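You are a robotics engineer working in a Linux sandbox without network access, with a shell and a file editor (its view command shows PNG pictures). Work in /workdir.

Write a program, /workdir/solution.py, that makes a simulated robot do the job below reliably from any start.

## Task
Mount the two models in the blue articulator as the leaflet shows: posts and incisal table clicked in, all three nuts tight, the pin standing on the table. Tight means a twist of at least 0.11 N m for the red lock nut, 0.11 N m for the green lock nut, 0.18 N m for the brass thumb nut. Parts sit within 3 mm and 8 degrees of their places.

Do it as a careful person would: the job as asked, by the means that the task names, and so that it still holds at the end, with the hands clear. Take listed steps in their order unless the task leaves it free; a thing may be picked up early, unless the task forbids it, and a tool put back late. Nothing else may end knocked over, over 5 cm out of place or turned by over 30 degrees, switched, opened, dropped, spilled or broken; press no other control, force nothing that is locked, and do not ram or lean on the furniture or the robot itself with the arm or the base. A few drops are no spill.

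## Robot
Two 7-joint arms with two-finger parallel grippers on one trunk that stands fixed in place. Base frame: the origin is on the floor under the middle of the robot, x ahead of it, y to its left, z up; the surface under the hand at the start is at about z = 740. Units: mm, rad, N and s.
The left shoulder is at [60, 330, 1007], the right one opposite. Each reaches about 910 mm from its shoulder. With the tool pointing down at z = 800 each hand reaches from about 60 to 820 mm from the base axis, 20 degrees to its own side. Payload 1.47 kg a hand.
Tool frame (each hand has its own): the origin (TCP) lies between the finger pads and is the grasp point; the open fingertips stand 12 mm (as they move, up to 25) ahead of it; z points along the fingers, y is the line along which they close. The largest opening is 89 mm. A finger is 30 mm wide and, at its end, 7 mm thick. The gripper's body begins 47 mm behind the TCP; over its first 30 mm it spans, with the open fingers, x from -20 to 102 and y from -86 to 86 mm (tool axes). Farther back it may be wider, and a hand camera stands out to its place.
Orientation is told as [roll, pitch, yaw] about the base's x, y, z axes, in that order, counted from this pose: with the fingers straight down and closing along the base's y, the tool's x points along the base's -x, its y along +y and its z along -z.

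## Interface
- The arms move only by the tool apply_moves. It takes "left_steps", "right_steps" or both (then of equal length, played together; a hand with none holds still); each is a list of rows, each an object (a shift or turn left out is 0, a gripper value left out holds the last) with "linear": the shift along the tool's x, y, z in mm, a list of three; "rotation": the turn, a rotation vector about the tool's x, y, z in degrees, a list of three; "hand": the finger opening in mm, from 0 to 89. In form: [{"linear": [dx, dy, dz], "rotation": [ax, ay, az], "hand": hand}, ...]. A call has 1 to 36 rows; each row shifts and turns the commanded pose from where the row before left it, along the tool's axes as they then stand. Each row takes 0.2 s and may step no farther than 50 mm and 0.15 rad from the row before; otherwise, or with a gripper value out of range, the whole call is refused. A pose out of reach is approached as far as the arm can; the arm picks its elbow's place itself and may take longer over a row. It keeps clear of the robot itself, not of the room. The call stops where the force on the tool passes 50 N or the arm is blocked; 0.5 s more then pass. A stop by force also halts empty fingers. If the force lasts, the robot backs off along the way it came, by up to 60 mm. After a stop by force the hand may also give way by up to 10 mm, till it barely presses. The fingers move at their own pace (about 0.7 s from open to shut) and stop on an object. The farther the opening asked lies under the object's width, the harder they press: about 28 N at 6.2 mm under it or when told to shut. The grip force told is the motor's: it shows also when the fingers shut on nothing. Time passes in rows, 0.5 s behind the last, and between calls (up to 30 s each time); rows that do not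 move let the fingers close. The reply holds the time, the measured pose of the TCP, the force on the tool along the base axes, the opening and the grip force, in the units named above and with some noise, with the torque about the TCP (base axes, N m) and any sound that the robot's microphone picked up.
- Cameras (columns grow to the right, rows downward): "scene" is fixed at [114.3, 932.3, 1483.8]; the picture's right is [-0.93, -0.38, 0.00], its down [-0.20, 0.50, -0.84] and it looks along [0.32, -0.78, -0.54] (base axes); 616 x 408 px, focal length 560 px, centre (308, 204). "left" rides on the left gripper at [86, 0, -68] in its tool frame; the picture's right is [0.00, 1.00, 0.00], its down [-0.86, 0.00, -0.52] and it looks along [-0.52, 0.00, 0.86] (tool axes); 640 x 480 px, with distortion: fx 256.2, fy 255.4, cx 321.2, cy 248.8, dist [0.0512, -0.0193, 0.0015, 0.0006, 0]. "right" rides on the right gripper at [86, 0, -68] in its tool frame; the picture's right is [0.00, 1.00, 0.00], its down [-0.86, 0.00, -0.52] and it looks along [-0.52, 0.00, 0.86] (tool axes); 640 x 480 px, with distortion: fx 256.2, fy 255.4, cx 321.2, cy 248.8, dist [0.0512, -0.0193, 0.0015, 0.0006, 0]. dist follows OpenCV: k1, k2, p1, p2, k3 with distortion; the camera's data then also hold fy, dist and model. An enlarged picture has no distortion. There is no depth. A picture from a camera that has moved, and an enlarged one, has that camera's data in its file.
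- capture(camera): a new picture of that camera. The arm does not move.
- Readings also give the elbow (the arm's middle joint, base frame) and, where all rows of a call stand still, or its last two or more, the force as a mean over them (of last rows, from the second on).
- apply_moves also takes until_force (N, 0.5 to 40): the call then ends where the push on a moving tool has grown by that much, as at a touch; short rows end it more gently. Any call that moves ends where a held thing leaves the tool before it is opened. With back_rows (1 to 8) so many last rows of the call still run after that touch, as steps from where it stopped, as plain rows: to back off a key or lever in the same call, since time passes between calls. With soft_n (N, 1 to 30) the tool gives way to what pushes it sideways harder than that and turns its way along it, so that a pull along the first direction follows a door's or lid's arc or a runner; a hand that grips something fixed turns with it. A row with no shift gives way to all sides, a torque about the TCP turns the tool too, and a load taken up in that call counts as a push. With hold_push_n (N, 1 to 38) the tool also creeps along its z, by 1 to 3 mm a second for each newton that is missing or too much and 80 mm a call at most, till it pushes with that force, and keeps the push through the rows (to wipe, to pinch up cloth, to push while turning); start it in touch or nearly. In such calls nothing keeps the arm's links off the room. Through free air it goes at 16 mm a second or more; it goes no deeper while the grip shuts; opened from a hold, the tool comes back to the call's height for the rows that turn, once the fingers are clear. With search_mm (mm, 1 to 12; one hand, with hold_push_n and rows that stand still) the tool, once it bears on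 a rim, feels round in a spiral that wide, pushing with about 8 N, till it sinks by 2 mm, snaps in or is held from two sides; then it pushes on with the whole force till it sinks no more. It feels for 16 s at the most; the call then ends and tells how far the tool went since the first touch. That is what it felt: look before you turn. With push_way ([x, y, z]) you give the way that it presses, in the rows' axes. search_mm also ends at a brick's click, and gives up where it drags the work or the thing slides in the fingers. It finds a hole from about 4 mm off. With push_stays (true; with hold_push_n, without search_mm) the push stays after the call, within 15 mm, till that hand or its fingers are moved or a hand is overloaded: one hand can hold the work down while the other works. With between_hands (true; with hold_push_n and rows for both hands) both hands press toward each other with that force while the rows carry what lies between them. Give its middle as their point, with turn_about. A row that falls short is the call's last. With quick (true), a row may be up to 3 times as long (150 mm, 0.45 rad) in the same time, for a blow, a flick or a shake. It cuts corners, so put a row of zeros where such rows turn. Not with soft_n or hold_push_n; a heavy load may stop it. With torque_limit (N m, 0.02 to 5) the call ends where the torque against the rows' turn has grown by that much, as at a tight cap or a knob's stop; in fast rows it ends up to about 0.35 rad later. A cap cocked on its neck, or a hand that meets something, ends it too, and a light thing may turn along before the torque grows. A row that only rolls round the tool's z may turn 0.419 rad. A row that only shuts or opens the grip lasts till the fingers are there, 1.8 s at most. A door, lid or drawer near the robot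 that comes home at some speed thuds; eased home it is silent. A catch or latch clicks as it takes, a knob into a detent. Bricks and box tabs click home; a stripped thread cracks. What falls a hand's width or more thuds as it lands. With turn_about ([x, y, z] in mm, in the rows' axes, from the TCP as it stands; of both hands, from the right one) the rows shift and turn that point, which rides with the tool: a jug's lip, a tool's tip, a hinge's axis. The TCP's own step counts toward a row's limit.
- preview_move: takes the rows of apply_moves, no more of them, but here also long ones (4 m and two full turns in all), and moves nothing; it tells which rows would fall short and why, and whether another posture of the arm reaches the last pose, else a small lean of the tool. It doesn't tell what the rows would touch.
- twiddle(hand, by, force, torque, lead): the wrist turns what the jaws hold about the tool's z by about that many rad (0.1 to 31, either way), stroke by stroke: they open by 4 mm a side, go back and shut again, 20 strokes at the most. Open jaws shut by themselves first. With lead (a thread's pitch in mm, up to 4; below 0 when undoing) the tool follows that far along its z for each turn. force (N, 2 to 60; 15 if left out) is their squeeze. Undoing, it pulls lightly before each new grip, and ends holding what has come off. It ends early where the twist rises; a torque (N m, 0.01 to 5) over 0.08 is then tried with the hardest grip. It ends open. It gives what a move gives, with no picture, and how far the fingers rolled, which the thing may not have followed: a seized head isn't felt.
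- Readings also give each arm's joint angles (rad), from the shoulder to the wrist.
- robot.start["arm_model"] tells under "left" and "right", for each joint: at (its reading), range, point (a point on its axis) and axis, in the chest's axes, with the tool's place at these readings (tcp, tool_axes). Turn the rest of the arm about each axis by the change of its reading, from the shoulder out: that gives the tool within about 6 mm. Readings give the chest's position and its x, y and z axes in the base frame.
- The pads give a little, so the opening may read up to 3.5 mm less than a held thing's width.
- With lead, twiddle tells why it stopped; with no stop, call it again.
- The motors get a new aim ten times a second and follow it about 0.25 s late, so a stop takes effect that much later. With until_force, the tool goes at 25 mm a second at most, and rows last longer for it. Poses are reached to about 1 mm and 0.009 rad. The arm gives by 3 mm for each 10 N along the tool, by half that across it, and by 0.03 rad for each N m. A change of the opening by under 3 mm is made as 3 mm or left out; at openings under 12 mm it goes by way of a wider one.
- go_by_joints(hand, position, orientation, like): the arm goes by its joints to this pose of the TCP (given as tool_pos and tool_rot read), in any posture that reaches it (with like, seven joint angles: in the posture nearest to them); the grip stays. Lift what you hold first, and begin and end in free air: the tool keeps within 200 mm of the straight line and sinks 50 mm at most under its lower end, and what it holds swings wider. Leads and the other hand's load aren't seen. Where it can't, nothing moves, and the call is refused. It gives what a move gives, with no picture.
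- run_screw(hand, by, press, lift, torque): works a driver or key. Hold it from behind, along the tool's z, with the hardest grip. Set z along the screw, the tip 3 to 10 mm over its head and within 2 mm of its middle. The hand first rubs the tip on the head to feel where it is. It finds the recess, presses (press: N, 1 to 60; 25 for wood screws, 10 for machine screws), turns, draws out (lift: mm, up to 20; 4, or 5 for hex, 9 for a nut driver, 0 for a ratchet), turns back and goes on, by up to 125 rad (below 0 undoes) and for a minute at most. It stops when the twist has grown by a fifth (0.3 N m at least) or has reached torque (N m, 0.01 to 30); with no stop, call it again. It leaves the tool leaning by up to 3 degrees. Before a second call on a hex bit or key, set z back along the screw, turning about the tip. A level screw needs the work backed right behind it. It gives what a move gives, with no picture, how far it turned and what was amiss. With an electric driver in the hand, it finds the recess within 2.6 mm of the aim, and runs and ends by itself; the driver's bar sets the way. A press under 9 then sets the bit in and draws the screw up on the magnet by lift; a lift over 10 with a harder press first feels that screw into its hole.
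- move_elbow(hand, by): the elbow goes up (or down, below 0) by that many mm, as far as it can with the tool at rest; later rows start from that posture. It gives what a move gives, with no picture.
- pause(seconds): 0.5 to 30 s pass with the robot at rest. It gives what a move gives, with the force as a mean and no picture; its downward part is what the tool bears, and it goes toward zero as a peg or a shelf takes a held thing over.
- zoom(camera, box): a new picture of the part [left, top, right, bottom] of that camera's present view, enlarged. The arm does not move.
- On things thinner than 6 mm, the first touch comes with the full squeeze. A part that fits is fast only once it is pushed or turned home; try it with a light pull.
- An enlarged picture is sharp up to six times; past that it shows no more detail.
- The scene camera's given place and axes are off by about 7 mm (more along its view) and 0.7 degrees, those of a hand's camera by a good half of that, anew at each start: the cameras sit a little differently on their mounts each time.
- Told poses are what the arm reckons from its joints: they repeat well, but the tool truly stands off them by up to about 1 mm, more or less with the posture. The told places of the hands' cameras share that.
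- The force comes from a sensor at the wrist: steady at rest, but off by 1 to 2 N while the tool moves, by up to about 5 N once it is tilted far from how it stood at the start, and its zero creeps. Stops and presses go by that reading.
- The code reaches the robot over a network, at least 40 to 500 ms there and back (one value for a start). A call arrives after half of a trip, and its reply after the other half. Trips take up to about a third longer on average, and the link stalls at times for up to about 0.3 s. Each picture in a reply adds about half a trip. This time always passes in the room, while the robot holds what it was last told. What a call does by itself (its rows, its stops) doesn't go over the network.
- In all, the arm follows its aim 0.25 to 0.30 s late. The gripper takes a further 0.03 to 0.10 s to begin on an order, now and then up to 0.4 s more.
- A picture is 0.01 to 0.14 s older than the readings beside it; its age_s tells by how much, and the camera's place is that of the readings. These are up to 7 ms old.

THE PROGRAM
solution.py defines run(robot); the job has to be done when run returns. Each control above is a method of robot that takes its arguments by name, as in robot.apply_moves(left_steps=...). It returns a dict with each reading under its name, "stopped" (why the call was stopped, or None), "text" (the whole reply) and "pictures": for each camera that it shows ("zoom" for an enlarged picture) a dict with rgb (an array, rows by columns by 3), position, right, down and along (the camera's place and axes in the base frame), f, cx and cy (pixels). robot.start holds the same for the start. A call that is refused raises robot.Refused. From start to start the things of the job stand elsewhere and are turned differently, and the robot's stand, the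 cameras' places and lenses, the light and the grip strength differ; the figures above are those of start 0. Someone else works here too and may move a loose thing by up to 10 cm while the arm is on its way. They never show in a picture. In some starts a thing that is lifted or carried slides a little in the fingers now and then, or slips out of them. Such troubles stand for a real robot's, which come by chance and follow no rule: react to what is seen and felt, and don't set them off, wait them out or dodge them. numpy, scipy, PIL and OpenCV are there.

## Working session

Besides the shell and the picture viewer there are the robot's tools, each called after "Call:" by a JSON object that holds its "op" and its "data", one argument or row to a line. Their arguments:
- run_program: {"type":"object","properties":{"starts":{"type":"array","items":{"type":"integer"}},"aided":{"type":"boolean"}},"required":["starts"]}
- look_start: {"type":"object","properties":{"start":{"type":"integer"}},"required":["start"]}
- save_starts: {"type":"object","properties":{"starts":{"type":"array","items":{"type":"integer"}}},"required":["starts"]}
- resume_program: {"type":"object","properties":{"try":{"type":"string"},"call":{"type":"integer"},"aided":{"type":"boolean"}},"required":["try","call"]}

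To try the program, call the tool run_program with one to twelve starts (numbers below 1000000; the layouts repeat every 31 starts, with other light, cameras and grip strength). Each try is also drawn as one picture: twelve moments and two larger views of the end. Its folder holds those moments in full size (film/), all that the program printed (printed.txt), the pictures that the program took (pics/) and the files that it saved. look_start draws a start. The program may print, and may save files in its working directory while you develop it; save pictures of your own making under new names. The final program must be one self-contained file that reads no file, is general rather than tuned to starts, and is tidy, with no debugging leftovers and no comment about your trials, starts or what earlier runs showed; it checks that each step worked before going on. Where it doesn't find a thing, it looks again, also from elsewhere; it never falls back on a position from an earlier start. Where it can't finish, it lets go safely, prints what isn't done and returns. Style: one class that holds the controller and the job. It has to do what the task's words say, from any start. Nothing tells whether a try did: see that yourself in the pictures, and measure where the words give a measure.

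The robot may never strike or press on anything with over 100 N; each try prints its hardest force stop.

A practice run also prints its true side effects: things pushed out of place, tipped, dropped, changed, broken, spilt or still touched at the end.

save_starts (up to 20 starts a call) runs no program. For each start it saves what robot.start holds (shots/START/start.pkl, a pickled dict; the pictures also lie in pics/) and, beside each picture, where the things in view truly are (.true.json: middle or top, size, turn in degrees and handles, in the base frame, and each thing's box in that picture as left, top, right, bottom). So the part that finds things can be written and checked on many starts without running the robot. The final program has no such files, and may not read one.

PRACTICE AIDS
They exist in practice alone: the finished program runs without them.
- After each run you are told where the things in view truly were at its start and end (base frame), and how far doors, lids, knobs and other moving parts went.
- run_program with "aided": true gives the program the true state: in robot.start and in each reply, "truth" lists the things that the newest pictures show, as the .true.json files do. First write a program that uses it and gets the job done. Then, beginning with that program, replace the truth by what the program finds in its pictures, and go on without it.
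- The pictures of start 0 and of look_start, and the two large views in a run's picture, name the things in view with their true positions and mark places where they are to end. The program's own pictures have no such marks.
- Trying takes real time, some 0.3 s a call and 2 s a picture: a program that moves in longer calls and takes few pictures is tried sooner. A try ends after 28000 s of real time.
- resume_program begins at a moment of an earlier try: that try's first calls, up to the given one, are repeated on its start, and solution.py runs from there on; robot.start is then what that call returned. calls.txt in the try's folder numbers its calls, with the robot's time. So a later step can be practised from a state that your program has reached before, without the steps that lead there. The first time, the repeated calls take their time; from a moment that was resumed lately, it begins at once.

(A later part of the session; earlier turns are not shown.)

```bash
cd /workdir && cat src/c_job.py | sed -n 860,960p; cat src/b_parts.py
```

```text
        self.rise(hand, 35, grip=89)
        self.locate(hand, 'frame')
        hand, goal = self.feel_top(name, 14.2)
        high = self.tool(hand)[2, 3] - goal[2, 3]
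        self.where[name] = raised(self.nearest_seat(name), np.clip(high, 0, 12))
        self.rise(hand, 35)
        self.rise(hand, 35, grip=89)
        return tight and abs(high) < 3.2

    def sits(self, name):
        """Tells if a part is seen in its seat, level and true to within its leeway, in mm and degrees."""
        hand = next(hand for hand in SIDE if hand not in self.parked)
        self.locate(hand, 'frame')
        seat, leeway = self.nearest_seat(name), self.leeway[name]
        T, score, _ = self.measure(hand, name, seat, 4, doubt=(1.5, 0.02))
        if score < FAIR:
            self.where[name] = seat
            return not self.shaken
        (distance, angle), self.where[name] = gap(T, seat), T
        return distance < leeway and lean_of(T) < leeway * DEG and angle < 2 * leeway * DEG

    def review(self):
        """After a fall near the frame: clears it of strays, then checks that the top of its stack is in place."""
        strays = [name for name in ORDER if name not in self.mounted and self.near_frame(name, 2)]
        if strays:
            return self.set_aside(strays[-1])
        for name in [name for name in STACK if name in self.mounted][-1:]:
            seat = self.nearest_seat(name)
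            hand = max(SIDE, key=lambda hand: self.slack(hand, tool_pose(seat[:3, 3], 0)))
            next(self.go_round(hand, apply(seat, self.parts[name].model.corners), 200), None)
            if not self.sits(name) and not THREADS.keys() & self.mounted:
                self.mounted.remove(name)
                return self.find(name, fallen=True)
        self.shaken = False

    def install(self, name):
        """Tries once to take a part to its seat and to fasten it there."""
        self.shift_frame()
        plan = self.plan_mounting(name)
        if not plan:
            return self.set_aside(name)
        if not (self.pick(plan) and self.lift()):
            return
        self.snapped = False
        if not self.set_in(plan):
            return
        self.let_go(lift=name not in THREADS)
        if name in THREADS and not (self.tighten(plan.hand, name) or self.tighten(plan.hand, name)):
            raise RuntimeError(f'the {name} does not tighten')
        if name in CLICKS and not self.press_home(name):
            raise RuntimeError(f'the {name} does not click in')
        if self.sits(name) or name in CLICKS or name in THREADS:
            self.mounted.append(name)
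        self.leeway[name] = min(3.5, self.leeway[name] + 0.4)

    def assemble(self):
        """Mounts the parts in the leaflet's order."""
        attempts = dict.fromkeys(ORDER, 0)
        while len(self.mounted) < len(ORDER):
            name = next(name for name in ORDER if name not in self.mounted)
            attempts[name] += 1
            if attempts[name] > 14:
                raise RuntimeError(f'the {name} does not go into its seat')
            if self.shaken:
                self.review()
            else:
                self.install(name)

    def prepare(self):
        """Finds the frame, calibrates both cameras on it, and then finds all the rest."""
        for hand in SIDE:
            self.park(hand)
        self.map_table(['frame'])
        for hand in SIDE:
            for _ in range(3):
                if self.calibrate(hand):
                    break
                self.survey(['frame'])
        self.map_table([name for name in self.parts if name not in RACKED])

    def run(self):
        try:
            self.prepare()
            self.assemble()
            print('All parts are mounted.')
        except Exception as trouble:
            print(f'Stopped: {trouble}. Not done:', ', '.join(name for name in ORDER if name not in self.mounted))
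        with suppress(RuntimeError, self.robot.Refused):
            if self.held:
                self.put_back()
        for hand in SIDE:
            self.park(hand)
# ---------------------------------------------------------------- the parts
# Each part's origin lies under its axis or key, y points to the articulator's back, z up.

def frame_model():
    solids = [solid(mirrored([(17.2, -78.7), (35.4, -21.9), (60.8, 35.1), (60.8, 65.75)], [5.9] * 4), 0, 12, show='ts'),
              solid(box(11.9, 11.9, 0, -62), 12, 18, box(9.8, 9.8, 0, -62))]
    for side in (-1, 1):
        solids += [solid(box(22.8, 22.8, 46 * side, 50, 2.9), 12, 20.9),
                   solid(box(14.7, 14.7, 46 * side, 50), 4, 20.9, cut=True, show='t'),
                   solid(circle(2.75, 19 * side, 0, 16), 12, 15, show='sb'),
                   solid(circle(2.75, 19 * side, 0, 16), 15, 17.1, circle(1.45, 19 * side, 0, 16), show='t')]
    return model(*solids)


def key(z):
    return solid(box(23.8, 9.8), z, z + 4.4, box(20.9, 6.9), weight=1.5)


def cast_outline():
    half = [(13.7, -24.7), (24.5, -13.3), (30.8, 2.3), (30.8, 25.7)]
    return rounded([(0, -28.0)] + half + [(-x, y) for x, y in half[::-1]], [6, 6, 6, 6, 2, 2, 6, 6, 6])


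def teeth(z0, z1, show):
    row = [(2.6, -20.5, 4.2, 5.3, 5), (7.4, -18.9, 4.6, 5.1, 25), (12.1, -15.3, 5.5, 6.0, 45),
           (16.4, -11.1, 5.8, 6.7, 55), (19.3, -5.4, 5.6, 7.1, 68), (21.9, 2.7, 8.7, 9.1, 78),
           (23.4, 11.8, 7.6, 8.9, 85)]
    return [solid(box(w, d, radius=0.42 * min(w, d)), z0, z1, show=show, weight=0.3,
                  at=flat(side * x, y, 0, side * turn * DEG)) for x, y, w, d, turn in row for side in (-1, 1)]


def arch_band(half_width):
    half = np.array([(8.4, -18.6), (15.45, -12.3), (20.65, -2), (23.2, 10), (24, 20.15)])
    line = np.r_[half[::-1] * [-1, 1], [(0, -20.6)], half]
    s = np.r_[0, np.cumsum(np.linalg.norm(np.diff(line, axis=0), axis=1))]
    curve, t = CubicSpline(s, line), np.linspace(0, s[-1], 45)
    out = half_width * unit(curve(t, 1))[:, ::-1] * [1, -1]
    return np.r_[curve(t) + out, (curve(t) - out)[::-1]]


def arm_model():
    outline = mirrored([(11.5, -72), (16.9, -19.4), (16.9, 18.65), (33.9, 42.85), (33.9, 54.9)], [4, 0, 0, 4, 4])
    axles = [solid(circle(4, corners=24), 33.9, 55.8, show='ts', at=pose((0, 49.8, 4), (0, side * np.pi / 2, 0)),
                   weight=0.5) for side in (-1, 1)]
    return model(solid(outline, 0, 8, show='ts'), solid(box(13, 13), 0, 8, cut=True, show='t'),
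                 solid(circle(8, 0, -62, 28), 8, 16.2), solid(circle(4.9, 0, -62, 20), 0, 16.2, cut=True, show='t'),
                 *axles)


def stud(radius, z0, z1, y=0.0):
    return [solid(circle(radius, 0, y, 20), z0, z1 - 1.7, show='bs'),
            solid(circle(radius, 0, y, 20), z1 - 1.7, z1, circle(radius - 1, 0, y, 20), show='t')]


def post_model():
    return model(solid(box(13.7, 13.7), 0, 62.2, show='bs'), solid(box(13.8, 25.7, 0, 3.1), 62.2, 72.5, show='bs'),
                 solid(box(13.8, 5.2, 0, -7.15), 72.5, 81.8, box(13.8, 4, 0, -7.1)),
                 solid(box(13.8, 11.4, 0, 10.25), 72.5, 81.8, box(13.8, 10, 0, 10.2)), *stud(2.5, 81.8, 94, 10.2))


def nut_model(radius, bore):
    return model(solid(circle(radius), 0, 3, show='bs'), solid(circle(radius - 1.5), 3, 5, show=''),
                 solid(circle(radius - 0.1), 5, 14, show='s'), solid(circle(radius - 0.65), 13, 14.2, show='t'),
                 solid(circle(bore, corners=20), 0, 14.2, cut=True, show='t', weight=2),
                 solid(circle(bore + 0.4, corners=20), 0, 0.5, cut=True, show='b', weight=2))


def holds(turns, width, floor, depth, x=0.0, y=0.0, gape=None):
    """Ways to grip a part: across this width at x, y, with the pads covering it from floor to floor + depth.

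    Opened to gape, the fingers pass over the part.
    """
    return [SimpleNamespace(turn=turn * DEG, width=width, floor=floor, depth=depth, middle=(x, y, floor + depth / 2),
                            gape=gape or width + 8) for turn in turns]


def part(shape, fold, colour, seat=None, grips=(), spare=(), entry=9, snug=None, tilt=16, rest=0.0):
    """A part looks the same at fold turns (0: any), and belongs at seat in the frame.

    It is set in with one of its grips, the hand leaning by tilt degrees at most; spare grips serve to move it about.
    On its way in it may touch from the height entry on, and has little play from snug on.
    Until it is fastened it stands rest above its seat. Of a tall part only the head has its colour.
    """
    tall = bool(shape.high[2] > 60)
    return SimpleNamespace(model=shape, fold=fold, colour=colour, seat=seat, grips=list(grips), spare=list(spare),
                           entry=entry, snug=snug or entry, tilt=tilt, rest=rest, tall=tall,
                           head=shape.cloud[(shape.cloud[:, 2] > 62 * tall) & (shape.cloud[:, 2] < 86)].mean(0))


def make_parts():
    anyhow, across, along = range(0, 360, 15), (90, 270), (0, 180)
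    post, lock_nut = post_model(), nut_model(12.4, 2.86)
    black = model(solid(circle(26), 0, 7.9), key(7.9),
                  *(solid(circle(3.4, x, 0, 20), 0, 7.9, cut=True, show='t', weight=1.5) for x in (-19, 19)))
    white = model(solid(circle(26), 0, 8), solid(box(12, 12), 8, 14.5, box(10, 10), weight=1.5), *stud(3, 14.5, 30.1))
    record = model(solid(arch_band(8), 0, 8.2), solid(arch_band(4.75), 5.7, 8.2, arch_band(6.25), cut=True, show='tb',
                                                      weight=0.4))
    pin = model(solid(circle(1, corners=20), 0, 5, circle(3, corners=20), show='s'),
                solid(circle(3, corners=20), 5, 72.4, show='s'), solid(circle(6.9, corners=28), 72.4, 85.7, weight=2.5))
    sockets = [h for x in (-46, 46) for h in holds(across + along, 22.8, 13.5, 7.4, x, 50)]
    posts = [h for x in (-46, 46) for h in holds(across, 13.8, 40, 20, x, 50)]
    stem, knurl = holds(across, 13.8, 47, 30, y=1), holds(anyhow, 24.8, 4, 10)
    shaft = [h for z in (0, 28) for h in holds(across, 13.7, z, 28) + holds(along, 13.7, z, 28, gape=40)]
    shaft += holds(along, 25.7, 62, 16, y=3.1)
    corners = holds((40, 220), 63, 1.3, 7, -7.5, -1.5) + holds((140, 320), 63, 1.3, 7, 7.5, -1.5)
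    return {
        'frame': part(frame_model(), 1, 'blue', grips=posts, spare=sockets),
        'rack': part(model(solid(box(140, 44, radius=4), 0, 24.1, show='ts')), 2, 'white'),
        'black plate': part(black, 2, 'black', flat(z=12), holds(anyhow, 52, 1.5, 6.5)),
        'incisal table': part(model(solid(box(27.8, 27.8, radius=3.8), 0, 14.9)), 4, 'black', flat(0, -62, 12),
                              holds(across + along, 27.8, 2.5, 12), entry=10, rest=1),
        'lower model': part(model(solid(cast_outline(), 0, 11.1), *teeth(11.1, 21.7, 't')), 1, 'yellow', flat(z=20.5),
                            holds(across, 61.6, 1.5, 9.5, y=11), holds(along, 53, 1.5, 9.5, y=-0.9)),
        'bite record': part(record, 1, 'purple', flat(z=40.3), holds(across, 63.5, 1.3, 7, y=11), corners),
        'upper model': part(model(solid(cast_outline(), 12.5, 23.2), key(23.2), *teeth(0, 12.5, '')), 1, 'mint',
                            flat(z=45.7), holds(across, 61.6, 12, 11, y=11), holds(along, 53, 12, 11, y=-0.9)),
        'white plate': part(white, 4, 'white', flat(z=69.1), holds(anyhow, 52, 1.5, 6.5), tilt=0),
        'green post': part(post, 1, 'green', flat(46, 50, 4), stem, shaft, entry=24, tilt=40, rest=1.8),
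        'red post': part(post, 1, 'red', flat(-46, 50, 4), stem, shaft, entry=24, tilt=40, rest=1.8),
        'upper arm': part(arm_model(), 1, 'blue', flat(z=76.5), holds(across, 33.8, 1.3, 6.7, y=3),
                          holds((0, 30, 150, 180, 210, 330), 16, 9.3, 6.9, y=-62), entry=27, snug=11, rest=0.4),
        'green nut': part(lock_nut, 0, 'green', flat(46, 60.2, 85.8), knurl, entry=18, tilt=0, rest=4.7),
        'red nut': part(lock_nut, 0, 'red', flat(-46, 60.2, 85.8), knurl, entry=18, tilt=0, rest=4.7),
        'brass nut': part(nut_model(13.9, 3.37), 0, 'yellow', flat(z=84.5), holds(anyhow, 27.8, 4, 10), entry=20, tilt=0,
                          rest=6.3),
        'pin': part(pin, 0, 'black', flat(0, -62, 27), holds(anyhow, 13.8, 71.5, 14),
                    [h for z in (8, 34) for h in holds(anyhow, 6, z, 24, gape=22)], entry=72, tilt=40, rest=0.4),
    }


ORDER = ('black plate', 'incisal table', 'lower model', 'bite record', 'upper model', 'white plate', 'green post',
         'red post', 'upper arm', 'green nut', 'red nut', 'brass nut', 'pin')
STACK = ('black plate', 'lower model', 'bite record', 'upper model', 'white plate', 'upper arm')
POSTS = ('green post', 'red post')
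RACKED = {'green post': flat(-52, 0, 6.4), 'red post': flat(0, 0, 6.4), 'pin': flat(48, 0, 6.4)}
MOUTH = model(solid(box(15, 15), 16.7, 17.7))  # of a post's hole in the rack, which looks like a black thing
BASES = {'upper arm': 'white plate', 'green nut': 'green post', 'red nut': 'red post', 'brass nut': 'white plate',
         'pin': 'upper arm'}
CLICKS = {'incisal table': 14.9, 'green post': 81.8, 'red post': 81.8}  # the height of the face to press on
THREADS = {'green nut': (0.8, 0.2), 'red nut': (0.8, 0.2), 'brass nut': (1.0, 0.27)}  # pitch, and twist in N m


# ---------------------------------------------------------------- the hands

SIDE = {'left': 1, 'right': -1}
DOWN = np.diag([-1.0, 1, -1, 1])
PLAIN_POSTURE = [-0.45, -0.1, 0, 2.1, 0, 1.15, -1.5]
MOUNT = np.array([[0, -0.8563, -0.5165, 86], [1, 0, 0, 0], [0, -0.5165, 0.8563, -68], [0, 0, 0, 1.0]])


def tool_pose(position, yaw, tilt=0.0):
    """Fingers down, then tilted toward the camera's side; at yaw 0 that side faces the robot."""
    return flat(*position, yaw) @ pose(turn=(0, tilt, 0)) @ DOWN


def fingertip(opening):
    """How far the fingertips stand ahead of the TCP; they swing on 55 mm links."""
    return np.sqrt(55 ** 2 - (opening / 2 - 9) ** 2) - 30


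def hand_boxes(opening):
    """Fingers, knuckles, body, camera and wrist, as low and high corners for the tool's half with y > 0."""
    tip, y = fingertip(opening), opening / 2
    return np.array([[(-15, y, tip - 19), (15, y + 7, tip)],
                     [(-16, y, tip - 42), (16, y + 13, tip - 19)],
                     [(-18, y, tip - 55), (18, y + 25, tip - 42)],
                     [(-20, 0, -110), (20, y + 42, tip - 55)],
                     [(55, 0, -125), (110, 25, -47)],
                     [(-48, 0, -300), (48, 55, -77)]])


@cache
def finger_model(opening):
    return model(*(solid(box(high[0] - low[0], high[1] - low[1] + 1, 0, side * (low[1] + high[1]) / 2),
                         low[2], high[2] + 0.5) for low, high in hand_boxes(opening)[:3] for side in (-1, 1)))


def hand_clearance(T, opening, cloud):
    local = apply(inv(T), cloud[(np.abs(cloud[:, :2] - apply(T, (0, 0, -135))[:2]) < 190).all(1)])
    local[:, 1] = np.abs(local[:, 1])
    low, high = hand_boxes(opening).transpose(1, 0, 2)[:, :, None]
    outside = np.maximum(np.maximum(low - local, local - high), 0)
    return np.sqrt((outside ** 2).sum(2).min(initial=1e4))


def heights(T, opening):
    """How far the fingers' rounded ends, and the rest of the hand, stand over the table."""
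    low, high = hand_boxes(opening).transpose(1, 0, 2)
    low[:, 1] = -high[:, 1]
    lowest = np.minimum(low * T[2, :3], high * T[2, :3]).sum(1) + T[2, 3] - TABLE
    return lowest[0] + 3 * (abs(T[2, 0]) + abs(T[2, 2]) - 1), lowest[1:].min()


def grasp(hold, tilt):
    """The tool's pose in a part's frame; on a low part the fingers' lowest corner is at the hold's floor."""
    aside = min(10.0, 30 * tilt) if hold.depth < 13 else 0.0
    anchor = (-aside, 0, fingertip(hold.width) - hold.depth / 2)
    T = tool_pose(hold.middle, hold.turn, tilt) @ pose(-np.array(anchor))
    lowest = apply(T, [(x, 0, fingertip(hold.width) - 3) for x in (-12, 12)])[:, 2].min() - 3
    return raised(T, hold.floor - lowest) if hold.depth < 13 else T


def grasps(grips, tilt):
    return [(hold, grasp(hold, lean * DEG)) for lean in range(0, tilt + 1, 4) for hold in grips]


def pinches(hold, source):
    """Grasps from all sides for a part that lies at source, with the fingers just clear of the table.

    A narrow part may also be taken a little askew.
    """
    tip, found = fingertip(hold.width), []
    for tilt, skew in product(range(-180, 180, 6), (0, -9, 9) if hold.width < 26 else (0,)):
        T = source @ tool_pose(hold.middle, hold.turn, tilt * DEG) @ pose(turn=(skew * DEG, 0, 0))
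        if lean_of(T @ DOWN) < 75 * DEG:
            T = T @ pose((np.clip(20 * T[2, 0], -7, 7), 0, 9 - tip))
            T = raised(T, max(0.0, 1 - heights(T, hold.width + 11)[0]))
            x, _, z = apply(inv(T) @ source, hold.middle)
            found += [(hold, inv(source) @ T)] * int(abs(x) < 13 and z < tip - 1.5)
    return found


def squared(hold, G):
    """The grasp G, once the fingers have turned the part square to their pads."""
    return about(G, hold.middle, np.cross(G[:3, 1], flat(yaw=hold.turn)[:3, 1]))


def landings(p, hold, spots):
    """Poses in which a held part touches the table at the spots, upright or tipped about the closing line."""
    axis, found, stands = flat(yaw=hold.turn)[:3, 1], [], p.fold or not p.tall
    tips = (60, 75, 90) if p.tall else range(8, 181, 8)
    for angle in [0] * bool(stands) + [way * tip for tip in tips for way in (-1, 1)]:
        T = pose(turn=axis * angle * DEG) @ pose(-p.model.middle)
        found += [spot @ raised(T, -apply(T, p.model.corners)[:, 2].min()) for spot in spots]
    return found


def drawback(p, T):
    """What speaks against letting go of a part in this pose: a squat one drops onto its base unless it leans far."""
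    lean = lean_of(T) / DEG
    if p.tall:
        return 0.0 if lean < 5 else 250 + abs(lean - 90)
    return 0.8 * lean + 100 * np.clip((lean - 58) / 15, 0, 2)
```

```bash
cd /workdir && cat src/a_geo.py
```

```text
"""Mounts the two dental models in the blue articulator, step by step as its leaflet shows.

Parts are found by colour in pictures from the hand cameras and measured by fitting edge models
to enlarged pictures. Poses are 4 x 4 matrices; units are mm, rad and N.
"""
from contextlib import suppress
from functools import cache, partial
from itertools import islice, product
from types import SimpleNamespace

import cv2
import numpy as np
from scipy import ndimage
from scipy.interpolate import CubicSpline
from scipy.spatial import cKDTree
from scipy.spatial.transform import Rotation

DEG = np.pi / 180
TABLE = 740.0
VOXEL = 0.5


# ---------------------------------------------------------------- poses

def pose(shift=(0, 0, 0), turn=(0, 0, 0)):
    T = np.eye(4)
    T[:3, :3] = Rotation.from_rotvec(turn).as_matrix()
    T[:3, 3] = shift
    return T


def flat(x=0.0, y=0.0, z=0.0, yaw=0.0):
    return pose((x, y, z), (0, 0, yaw))


def inv(T):
    return np.linalg.inv(T)


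def apply(T, points):
    return np.asarray(points, float) @ T[:3, :3].T + T[:3, 3]


def unit(v):
    return v / np.maximum(np.linalg.norm(v, axis=-1, keepdims=True), 1e-9)


def turn_of(T):
    return Rotation.from_matrix(T[:3, :3]).as_rotvec()


def yaw_of(T):
    return np.arctan2(-T[0, 1], T[1, 1])


def upright(T):
    """The pose that a part would have there if it stood flat on the table."""
    return flat(*T[:2, 3], TABLE, yaw_of(T))


def lean_of(T):
    return np.arccos(np.clip(T[2, 2], -1, 1))


def standing(T):
    return lean_of(T) < 4 * DEG and T[2, 3] < TABLE + 2


def tumbled(T):
    return lean_of(T) > 10 * DEG


def wrap(angle, period=2 * np.pi):
    return (angle + period / 2) % period - period / 2


def raised(T, height):
    return pose((0, 0, height)) @ T


def about(T, point, turn):
    """T turned about a point, both given in the base frame."""
    return pose(point, turn) @ pose(-np.asarray(point)) @ T


def gap(A, B):
    """Distance and angle between two poses."""
    return np.linalg.norm(A[:3, 3] - B[:3, 3]), np.linalg.norm(turn_of(inv(A) @ B))


def lattice(axes, span, step):
    """Shifts along the axes, up to span either way."""
    steps = np.arange(-round(span / step), round(span / step) + 1) * step
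    return np.array(list(product(steps, repeat=len(axes)))) @ np.asarray(axes, float)


def attitudes(fold, spacing):
    """Evenly spread turns of a thing that looks the same at fold turns about its z (0: at any)."""
    count, steps = int(4 * np.pi / spacing ** 2), int(2 * np.pi / spacing / fold) if fold else 1
    return [flat(yaw=2.39996 * k) @ pose(turn=(np.arccos(1 - (2 * k + 1) / count), 0, 0))
            @ flat(yaw=2 * np.pi * step / steps / max(fold, 1)) for k in range(count) for step in range(steps)]


def between(A, B, step=40.0, turn=0.13):
    """Evenly spaced poses on the straight way from A to B, without A."""
    distance, angle = gap(A, B)
    count = int(np.ceil(max(distance / step, angle / turn, 1e-3)))
    shift, twist = B[:3, 3] - A[:3, 3], turn_of(inv(A) @ B)
    return [pose(shift * k / count) @ A @ pose(turn=twist * k / count) for k in range(1, count + 1)]


# ---------------------------------------------------------------- edge models

def circle(radius, x=0.0, y=0.0, corners=40):
    a = np.arange(corners) * 2 * np.pi / corners
    return np.c_[x + radius * np.cos(a), y + radius * np.sin(a)]


def rounded(corners, radii):
    corners, out = np.array(corners, float), []
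    for a, b, c, r in zip(np.roll(corners, 1, 0), corners, np.roll(corners, -1, 0),
                          np.broadcast_to(radii, len(corners))):
        if r <= 0:
            out.append(b)
            continue
        u, v = unit(a - b), unit(c - b)
        half = np.arccos(u @ v) / 2
        middle, arc = b + unit(u + v) * r / np.sin(half), np.pi - 2 * half
        first, last = b + u * r / np.tan(half) - middle, b + v * r / np.tan(half) - middle
        out += [middle + (first * np.sin((1 - t) * arc) + last * np.sin(t * arc)) / np.sin(arc)
                for t in np.linspace(0, 1, 5 if arc > 0.7 else 2)]
    return np.array(out)


def box(width, depth, x=0.0, y=0.0, radius=0.0):
    return rounded(np.array([[1, -1], [1, 1], [-1, 1], [-1, -1]]) * [width / 2, depth / 2] + [x, y], radius)


def mirrored(half, radii):
    return rounded(np.r_[half, np.array(half)[::-1] * [-1, 1]], radii + radii[::-1])


def solid(low, z0, z1, high=None, cut=False, show='tbs', at=np.eye(4), weight=1.0):
    """A prism or frustum, or a hole if cut. show picks its edges: top, bottom and sides."""
    return SimpleNamespace(low=low, high=low if high is None else high, z0=z0, z1=z1, cut=cut,
                           show=show, at=at, weight=weight)


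def solid_edges(s, spacing=1.3):
    """Points along a solid's edges, each with its tangent and the normals of its two faces."""
    n = len(s.low)
    low, high = np.c_[s.low, np.full(n, s.z0)], np.c_[s.high, np.full(n, s.z1)]
    low_next, high_next, up = np.roll(low, -1, 0), np.roll(high, -1, 0), np.tile([0, 0, 1.0], (n, 1))
    side = unit(np.cross(low_next - low, high - low)) * (-1 if s.cut else 1)
    before, always = np.roll(side, 1, 0), np.ones(n, bool)
    kinds = {'t': (high, high_next, side, up, side + up, always),
             'b': (low, low_next, side, -up, side + up, always),
             's': (low, high, side, before, side + before, (side * before).sum(1) < 0.6)}
    a, b, face1, face2, out, sharp = (np.concatenate(c) for c in zip(*(kinds[k] for k in s.show)))
    length = np.linalg.norm(b - a, axis=1)
    counts = np.maximum(1, np.round(length / spacing)).astype(int)
    i = np.repeat(np.arange(len(a)), counts)
    t = np.concatenate([(np.arange(k) + 0.5) / k for k in counts])[:, None]
    R = s.at[:3, :3].T
    return (apply(s.at, a[i] * (1 - t) + b[i] * t), unit(b - a)[i] @ R, face1[i] @ R, face2[i] @ R,
            unit(out)[i] @ R, sharp[i], s.weight * np.minimum(length / counts / spacing, 1)[i])


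def model(*solids):
    """Edge points to fit, voxels to tell what is hidden, and a point cloud to keep clear of."""
    m = SimpleNamespace()
    m.points, m.tangent, m.face1, m.face2, m.out, m.sharp, m.weight = (
        np.concatenate(c) for c in zip(*(solid_edges(s) for s in solids if s.show)))
    m.corners = np.concatenate([apply(s.at, np.c_[ring, np.full(len(ring), z)]) for s in solids
                                if not s.cut for ring, z in ((s.low, s.z0), (s.high, s.z1))])
    m.low, m.high = m.corners.min(0), m.corners.max(0)
    m.middle, m.radius = (m.low + m.high) / 2, np.linalg.norm(m.high - m.low) / 2
    m.voxels = np.zeros(np.ceil((m.high - m.low) / VOXEL).astype(int), bool)
    for s in solids:
        origin = np.r_[s.low, s.high].min(0)
        size = np.ceil((np.r_[s.low, s.high].max(0) - origin) * 4).astype(int) + 1
        for z in np.arange(s.z0 + 0.15, s.z1, 0.4):
            ring = s.low + (s.high - s.low) * (z - s.z0) / (s.z1 - s.z0)
            mask = np.zeros(size[::-1], np.uint8)
            cv2.fillPoly(mask, [np.round((ring - origin) * 4).astype(np.int32)], 1)
            if not s.cut:
                mask = cv2.erode(mask, np.ones((3, 3), np.uint8), borderValue=0)
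            xy = np.argwhere(mask.T) / 4 + origin
            cells = np.floor((apply(s.at, np.c_[xy, np.full(len(xy), z)]) - m.low) / VOXEL).astype(int)
            cells = cells[((cells >= 0) & (cells < m.voxels.shape)).all(1)]
            m.voxels[tuple(cells.T)] = not s.cut
    skin = np.argwhere(m.voxels & ~ndimage.binary_erosion(m.voxels))
    m.cloud = m.low + (skin[np.unique(skin // 9, axis=0, return_index=True)[1]] + 0.5) * VOXEL
    return m


def blocked(m, points, eye):
    """Which of the points the model hides from the eye, all in the model's own frame."""
    ray = unit(eye - points)
    ray[np.abs(ray) < 1e-6] = 1e-6
    a, b = (m.low - points) / ray, (m.high - points) / ray
    enter = np.maximum(np.minimum(a, b).max(1), 0)
    leave = np.minimum(np.maximum(a, b).min(1), np.linalg.norm(eye - points, axis=1))
    hidden, k = np.zeros(len(points), bool), np.flatnonzero(leave > enter)
    if len(k):
        inside = (leave - enter)[k, None]
        t = enter[k, None] + inside * np.linspace(0, 1, int(inside.max() / 0.9) + 2)
        cells = ((points[k, None] + t[..., None] * ray[k, None] - m.low) / VOXEL).astype(int)
        cells = np.clip(cells, 0, np.array(m.voxels.shape) - 1)
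        hidden[k] = m.voxels[cells[..., 0], cells[..., 1], cells[..., 2]].any(1)
    return hidden


def visible(shot, m, T, every=1):
    """Indices of the edge points that the shot shows, with its others, (model, pose) pairs, in the way."""
    eye = apply(inv(T), shot.camera[:3, 3])
    ray = unit(eye - m.points)
    facing1, facing2 = (ray * m.face1).sum(1), (ray * m.face2).sum(1)
    drawn = np.where(m.sharp, np.maximum(facing1, facing2) > 0.05, facing1 * facing2 < 0)
    k = np.flatnonzero(drawn & (np.abs((ray * m.tangent).sum(1)) < 0.95))[::every]
    k = k[~blocked(m, m.points[k] + 0.7 * m.out[k], eye)]
    for other, at in shot.others:
        k = k[~blocked(other, apply(inv(at) @ T, m.points[k] + 0.7 * m.out[k]), apply(inv(at), shot.camera[:3, 3]))]
    return k


def shown(shots, m, T):
    return sum(m.weight[visible(shot, m, T)].sum() for shot in shots)


# ---------------------------------------------------------------- fitting models to pictures

def project(shot, points, camera=None):
    """Pixels and depths of points in an undistorted picture."""
    d = apply(inv(shot.camera if camera is None else camera), points)
    depth = np.maximum(d[..., 2], 1.0)
    return shot.f * d[..., :2] / depth[..., None] + [shot.cx, shot.cy], depth


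def sample(image, pixels):
    pixels = pixels.astype(np.float32)
    return cv2.remap(image, pixels[..., 0], pixels[..., 1], cv2.INTER_LINEAR, borderMode=cv2.BORDER_REPLICATE)


def find_edges(shot, m, T, reach):
    """For each edge point in view, the three strongest colour steps across it within reach."""
    k = visible(shot, m, T)
    pixels, depth = project(shot, apply(T, m.points[k]))
    inside = (pixels > 4).all(1) & (pixels < np.array(shot.image.shape[1::-1]) - 5).all(1)
    k, pixels, scale = k[inside], pixels[inside], depth[inside] / shot.f
    if len(k) < 12:
        return None
    along = unit(project(shot, apply(T, m.points[k] + 0.2 * m.tangent[k]))[0] - pixels)
    across = along[:, ::-1] * [1, -1]
    length = int(np.ceil(reach / np.median(scale))) + 3
    s = np.arange(-length, length + 1.0)
    line = pixels[:, None] + s[:, None] * across[:, None]
    profile = np.mean([sample(shot.image, line + a * along[:, None]) for a in (-3, -1.5, 0, 1.5, 3)], 0)
    step = np.linalg.norm(profile[:, 2:] - profile[:, :-2], axis=2)
    step /= np.sqrt(np.linalg.norm(profile.mean(1), axis=1) + 30)[:, None]
    a, b, c = step[:, :-2], step[:, 1:-1], step[:, 2:]
    peak = np.where((b >= a) & (b > c), b, 0)
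    row, best = np.arange(len(k))[:, None], np.argsort(-peak, 1)[:, :3]
    fine = np.clip(0.5 * (a - c)[row, best] / np.minimum((a - 2 * b + c)[row, best], -1e-6), -0.5, 0.5)
    g = peak[row, best]
    return SimpleNamespace(shot=shot, points=m.points[k], weight=m.weight[k], across=across, scale=scale,
                           at=(pixels * across).sum(1)[:, None] + s[2:-2][best] + fine,
                           strength=g ** 2 / (g ** 2 + 0.2) * np.sqrt(g / np.maximum(g[:, :1], 1e-6)))


def edge_errors(edges, T, camera=None):
    pixels = project(edges.shot, apply(T, edges.points), camera)[0]
    return ((pixels * edges.across).sum(1)[:, None] - edges.at) * edges.scale[:, None]


def solve(errors, edges, x, spread, tolerance):
    """Robust step on the unknowns x, held to zero by their spread. Also tells the share of edges met."""
    now = errors(x)
    slope = np.stack([(errors(x + 1e-3 * d) - now)[:, 0] / 1e-3 for d in np.diag(spread)], 1)
    strength, weight = np.concatenate([e.strength for e in edges]), np.concatenate([e.weight for e in edges])
    row, step = np.arange(len(now)), np.zeros(len(x))
    for _ in range(10):
        match = strength / (1 + ((now + (slope @ step)[:, None]) / tolerance) ** 2) ** 2
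        best = match.argmax(1)
        w = match[row, best] * weight / 0.4 ** 2
        step = -np.linalg.solve(slope.T @ (slope * w[:, None]) + np.eye(len(x)),
                                slope.T @ (w * now[row, best]) + x / spread)
    return x + step * spread, match[row, best] @ weight / weight.sum()


def refine(shots, m, T, spread, reach=2.5):
    """Fits the pose near T; spread is the doubt in its shifts and turns. Returns it and its score."""
    def moved(x):
        return T @ pose(m.middle) @ pose(x[:3], x[3:]) @ pose(-m.middle)

    x, score = np.zeros(6), 0.0
    finest = max(0.7, 2.2 * project(shots[0], apply(T, m.middle))[1] / shots[0].f)
    for width in np.maximum([reach, 0.6 * reach, 0.4 * reach, 0, 0], finest):
        edges = list(filter(None, (find_edges(shot, m, moved(x), width) for shot in shots)))
        if not edges:
            return T, 0.0
        x, score = solve(lambda y: np.concatenate([edge_errors(e, moved(y)) for e in edges]), edges, x,
                         np.array(spread), 0.4 * width)
    return moved(x), score


def edge_maps(shot, shrink):
    """How clearly an edge of each of eight directions passes near each pixel of the shrunk picture."""
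    image = cv2.resize(shot.image, None, fx=shrink, fy=shrink, interpolation=cv2.INTER_AREA)
    dx, dy = cv2.Sobel(image, -1, 1, 0) / 4, cv2.Sobel(image, -1, 0, 1) / 4
    level = np.linalg.norm(cv2.blur(image, (3, 3)), axis=2) + 30
    steps = [np.linalg.norm(dx * np.cos(a) + dy * np.sin(a), axis=2) for a in np.arange(8) * np.pi / 8]
    maps = []
    for k in range(8):
        g = np.maximum(steps[k] - 1.3 * steps[k - 4], 0) ** 2 / level
        g = g / (g + 0.6)
        maps.append(0.5 * (cv2.GaussianBlur(g, (0, 0), 0.8) + cv2.dilate(g, np.ones((3, 3), np.uint8))))
    return np.pad(maps, ((0, 0), (1, 1), (1, 1)))


def search(shots, m, poses, shifts, step, keep=3, detail=500):
    """Slides each pose over the pictures' edges, by shifts about a step apart. Returns the best few that differ."""
    shrinks = [min(1.0, 1.3 * project(shot, apply(poses[0], m.middle))[1] / shot.f / step) for shot in shots]
    layers, found = [(shot, shrink, edge_maps(shot, shrink)) for shot, shrink in zip(shots, shrinks)], []
    for T in poses:
        met, total = np.zeros(len(shifts)), 0.0
        for shot, shrink, maps in layers:
            k = visible(shot, m, T, 1 + len(m.points) // detail)
            points = apply(T, m.points[k])
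            along = project(shot, apply(T, m.points[k] + 0.2 * m.tangent[k]))[0] - project(shot, points)[0]
            direction = np.round(np.arctan2(along[:, 0], -along[:, 1]) * 8 / np.pi).astype(int) % 8
            pixels = ((project(shot, points + shifts[:, None])[0] + 0.5) * shrink + 1).astype(int)
            u, v = np.clip(pixels[..., 0], 0, maps.shape[2] - 1), np.clip(pixels[..., 1], 0, maps.shape[1] - 1)
            met, total = met + maps[direction, v, u] @ m.weight[k], total + m.weight[k].sum()
        if total > 3:
            found.append((met.max() / total ** 0.7, pose(shifts[met.argmax()]) @ T))
    best = []
    for _, T in sorted(found, key=lambda f: -f[0]):
        if len(best) < keep and all(np.dot(gap(T, B), [1, m.radius]) > 4 * step for B in best):
            best.append(T)
    return best


def fit_any_way(shots, m, fold, anchor, point):
    """Fits a model that may lie any way up, with its anchor near the point. Returns the pose and its score."""
    def anchored(T):
        return pose(point - apply(T, anchor)) @ T

    step, space = max(1.5, m.radius / 14), np.eye(3)
    poses = [T for T in map(anchored, attitudes(fold, 11 * DEG)) if apply(T, m.cloud)[:, 2].min() > TABLE - 14]
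    poses = [anchored(T) for shot in (shots[0], shots[-1])
             for T in search([shot], m, poses, lattice(shot.camera[:3, :2].T, 7, step), step, 150, 250)]
    level = [anchored(flat(yaw=yaw * DEG)) for yaw in range(0, 360 // fold if fold else 1, 10)]
    shifts = lattice(space, 9, step)
    fits = []
    for T in search(shots, m, poses, shifts, step, 16, 250) + search(shots, m, level, shifts, step, 4, 250):
        near = [about(T, apply(T, m.middle), turn) for turn in lattice(space, 0.08, 0.08)]
        for T in search(shots, m, near, lattice(space, step, step / 2), step / 2, 1, 250):
            for reach in (step, 1.5):
                T, score = refine(shots, m, T, (3, 3, 3, 0.1, 0.1, 0.1 if fold else 1e-4), reach)
            if apply(T, m.cloud)[:, 2].min() > TABLE - 4:
                fits.append((score * shown(shots, m, T) ** 0.3, T, score))
    return max(fits, key=lambda fit: fit[0], default=(0, pose(point), 0.0))[1:]


# ---------------------------------------------------------------- wide views of the table

CELL = 3.0
GRID = np.stack(np.meshgrid(np.arange(270, 1000, CELL), np.arange(-660, 540, CELL), indexing='ij'), -1)

# Lowest and highest brightness, redness and blueness, as logarithms of their ratio to the table's.
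COLOURS = {'table': ((-0.7, -0.08, -0.07), (0.2, 0.07, 0.06)), 'blue': ((-1.2, -0.5, 0.17), (0.6, 0.0, 0.7)),
           'white': ((0.12, 0.07, -0.04), (1.5, 0.24, 0.13)), 'black': ((-2.5, 0.05, -0.01), (-0.1, 0.26, 0.18)),
           'yellow': ((-1.4, 0.09, -1.5), (1.2, 0.55, -0.06)), 'purple': ((-1.2, 0.2, 0.25), (0.7, 1.0, 1.2)),
           'mint': ((0.17, -0.09, -0.11), (0.9, 0.08, 0.05)), 'green': ((-1.8, -1.5, -1.2), (0.4, -0.14, -0.11)),
           'red': ((-1.8, 0.4, -0.25), (0.6, 2.5, 0.22))}


def from_above(view, image, height):
    """The image laid onto the grid at a height over the table; zero where the view doesn't reach."""
    pixels, depth = project(view, np.dstack([GRID, np.full(GRID.shape[:2], TABLE + height)]))
    seen = (pixels > 1).all(2) & (pixels < np.array(image.shape[1::-1]) - 2).all(2) & (depth > 50)
    return (sample(image.astype(np.float32), pixels).T * seen.T).T


def tones(view):
    """Each pixel's colour relative to that of the table near it, which takes out light and colour cast."""
    def smooth(image, width):
        small = cv2.resize(image.astype(np.float32), None, fx=0.25, fy=0.25, interpolation=cv2.INTER_AREA)
        return cv2.resize(cv2.GaussianBlur(small, (0, 0), width / 4), image.shape[1::-1])

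    red, green, blue = np.log(view.image + 4).transpose(2, 0, 1)
    tone = np.dstack([(red + green + blue) / 3, red - green, blue - green])
    ahead = from_above(view, tone, 0)[(GRID[..., 0] < 760) & (np.abs(GRID[..., 1]) < 450)]
    table = usual = np.median(ahead[ahead[:, 0] > np.log(45)], 0)
    for width, tolerance in ((60, 0.6), (35, 0.35), (22, 0.2)):
        weight = np.exp(-(((tone - table)[..., 0] / tolerance) ** 2 + ((tone - usual)[..., 1] / 0.05) ** 2
                          + ((tone - usual)[..., 2] / 0.04) ** 2) / 2)
        table = (smooth(tone * weight[..., None], width) + 0.1 * table) / (smooth(weight, width)[..., None] + 0.1)
    return tone - table


def painted(view, colour):
    low, high = COLOURS[colour]
    return ((view.tones > low) & (view.tones < high)).all(2)


def spots(view, m, colour, fold):
    """The two likeliest places of a part, with their scores: its colour within its outline and table round it."""
    height = 0.7 * np.percentile(m.cloud[:, 2], 90)
    inner, outer = (from_above(view, painted(view, c), height) for c in (colour, 'table'))
    outline = (m.low[:2] + np.argwhere(m.voxels.any(2))[::3] * VOXEL) @ np.eye(2, 3)
    half = int(np.linalg.norm(outline, axis=1).max() / CELL) + 8
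    yaws, scores = np.arange(0, 360 / fold if fold else 1, 10) * DEG, []
    for yaw in yaws:
        inside = np.zeros((2 * half + 1,) * 2, bool)
        inside[tuple(np.round(apply(flat(yaw=yaw), outline)[:, :2] / CELL).astype(int).T + half)] = True
        ring = np.abs(ndimage.distance_transform_edt(~inside) * CELL - 10) < 5
        scores.append(cv2.filter2D(inner, -1, inside / inside.sum()) * cv2.filter2D(outer, -1, ring / ring.sum()) ** 2)
    best, turn, found = np.max(scores, 0), np.argmax(scores, 0), []
    for _ in range(2):
        cell = np.unravel_index(best.argmax(), best.shape)
        found.append((best[cell], flat(*GRID[cell], TABLE, yaws[turn[cell]])))
        best[np.linalg.norm(GRID - GRID[cell], axis=2) < half * CELL] = 0
    return found


def cover(view, mask, known, value):
    """Paints over the (model, pose) pairs in a mask of the view."""
    mask = mask.astype(np.uint8)
    for m, T in known:
        hull = cv2.convexHull(project(view, apply(T, m.corners))[0].round().astype(np.int32))
        cv2.polylines(cv2.fillConvexPoly(mask, hull, value), [hull], True, value, 9)
    return mask


def lumps(views, colour, alike, cloud):
    """Middles and sizes of what has this colour in most views, apart from the (model, pose) pairs alike and the cloud."""
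    levels = np.arange(3, 125, 4)
    masks = [cover(view, painted(view, colour), alike, 0) for view in views]
    votes = sum(np.dstack([from_above(view, mask, level) for level in levels]) for view, mask in zip(views, masks))
    cells = np.argwhere(votes > max(1.4, 0.6 * len(views) - 0.4))
    points = np.c_[GRID[cells[:, 0], cells[:, 1]], TABLE + levels[cells[:, 2]]]
    free, filled = cKDTree(cloud).query(points)[0] > 5.5, np.zeros(votes.shape, bool)
    filled[tuple(cells[free].T)] = True
    labels, weights = ndimage.label(filled)[0][tuple(cells.T)], votes[tuple(cells.T)] ** 6
    points[:, 2] -= np.interp(points[:, 2] - TABLE, (30, 60), (6, 0))  # seen from above, low things seem to reach higher
    return [(np.average(points[labels == k], 0, weights[labels == k]), (labels == k).sum())
            for k in np.unique(labels[free]) if (labels == k).sum() > 8]


def relief(views, known):
    """Points on whatever else stands on the table; known are the (model, pose) pairs to leave out.

    Space is empty where a view sees table through it. Wide things are taken for leaflets that lean back.
    """
    levels = np.arange(0, 55, 6)
    empty = np.zeros(GRID.shape[:2] + levels.shape, bool)
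    for view in views:
        even = ndimage.morphological_gradient(view.tones[..., 0], 3) < 0.13
        bare = cover(view, ndimage.binary_opening(painted(view, 'table') & even, np.ones((9, 9))), known, 1)
        empty |= np.dstack([from_above(view, bare, level) > 0.5 for level in levels])
    taken = ndimage.binary_opening(~empty[..., 0], np.ones((3, 3)))
    heights = ndimage.maximum_filter(taken * 6.0 * np.cumprod(~empty, 2).sum(2), 7) * taken
    heights = ndimage.grey_closing(heights, 7)
    wide = ndimage.maximum_filter(ndimage.minimum_filter(taken, 31), 31) & (GRID[..., 0] > 500)
    behind = np.zeros(GRID.shape[1])
    for row in range(len(GRID)):
        behind = (behind + CELL) * wide[row]
        heights[row] = np.where(wide[row], 1.38 * behind + 3, heights[row])
    heights, places = heights[::2, ::2], GRID[::2, ::2]
    lowest = ndimage.minimum_filter(heights, 3)
    layers = [(heights > z) & (lowest < z) for z in range(3, 300, 9)]
    return np.concatenate([np.c_[places[heights > 0], TABLE + heights[heights > 0]]] + [
        np.c_[places[wall], np.full(wall.sum(), TABLE + 3.0 + 9 * k)] for k, wall in enumerate(layers)])
```

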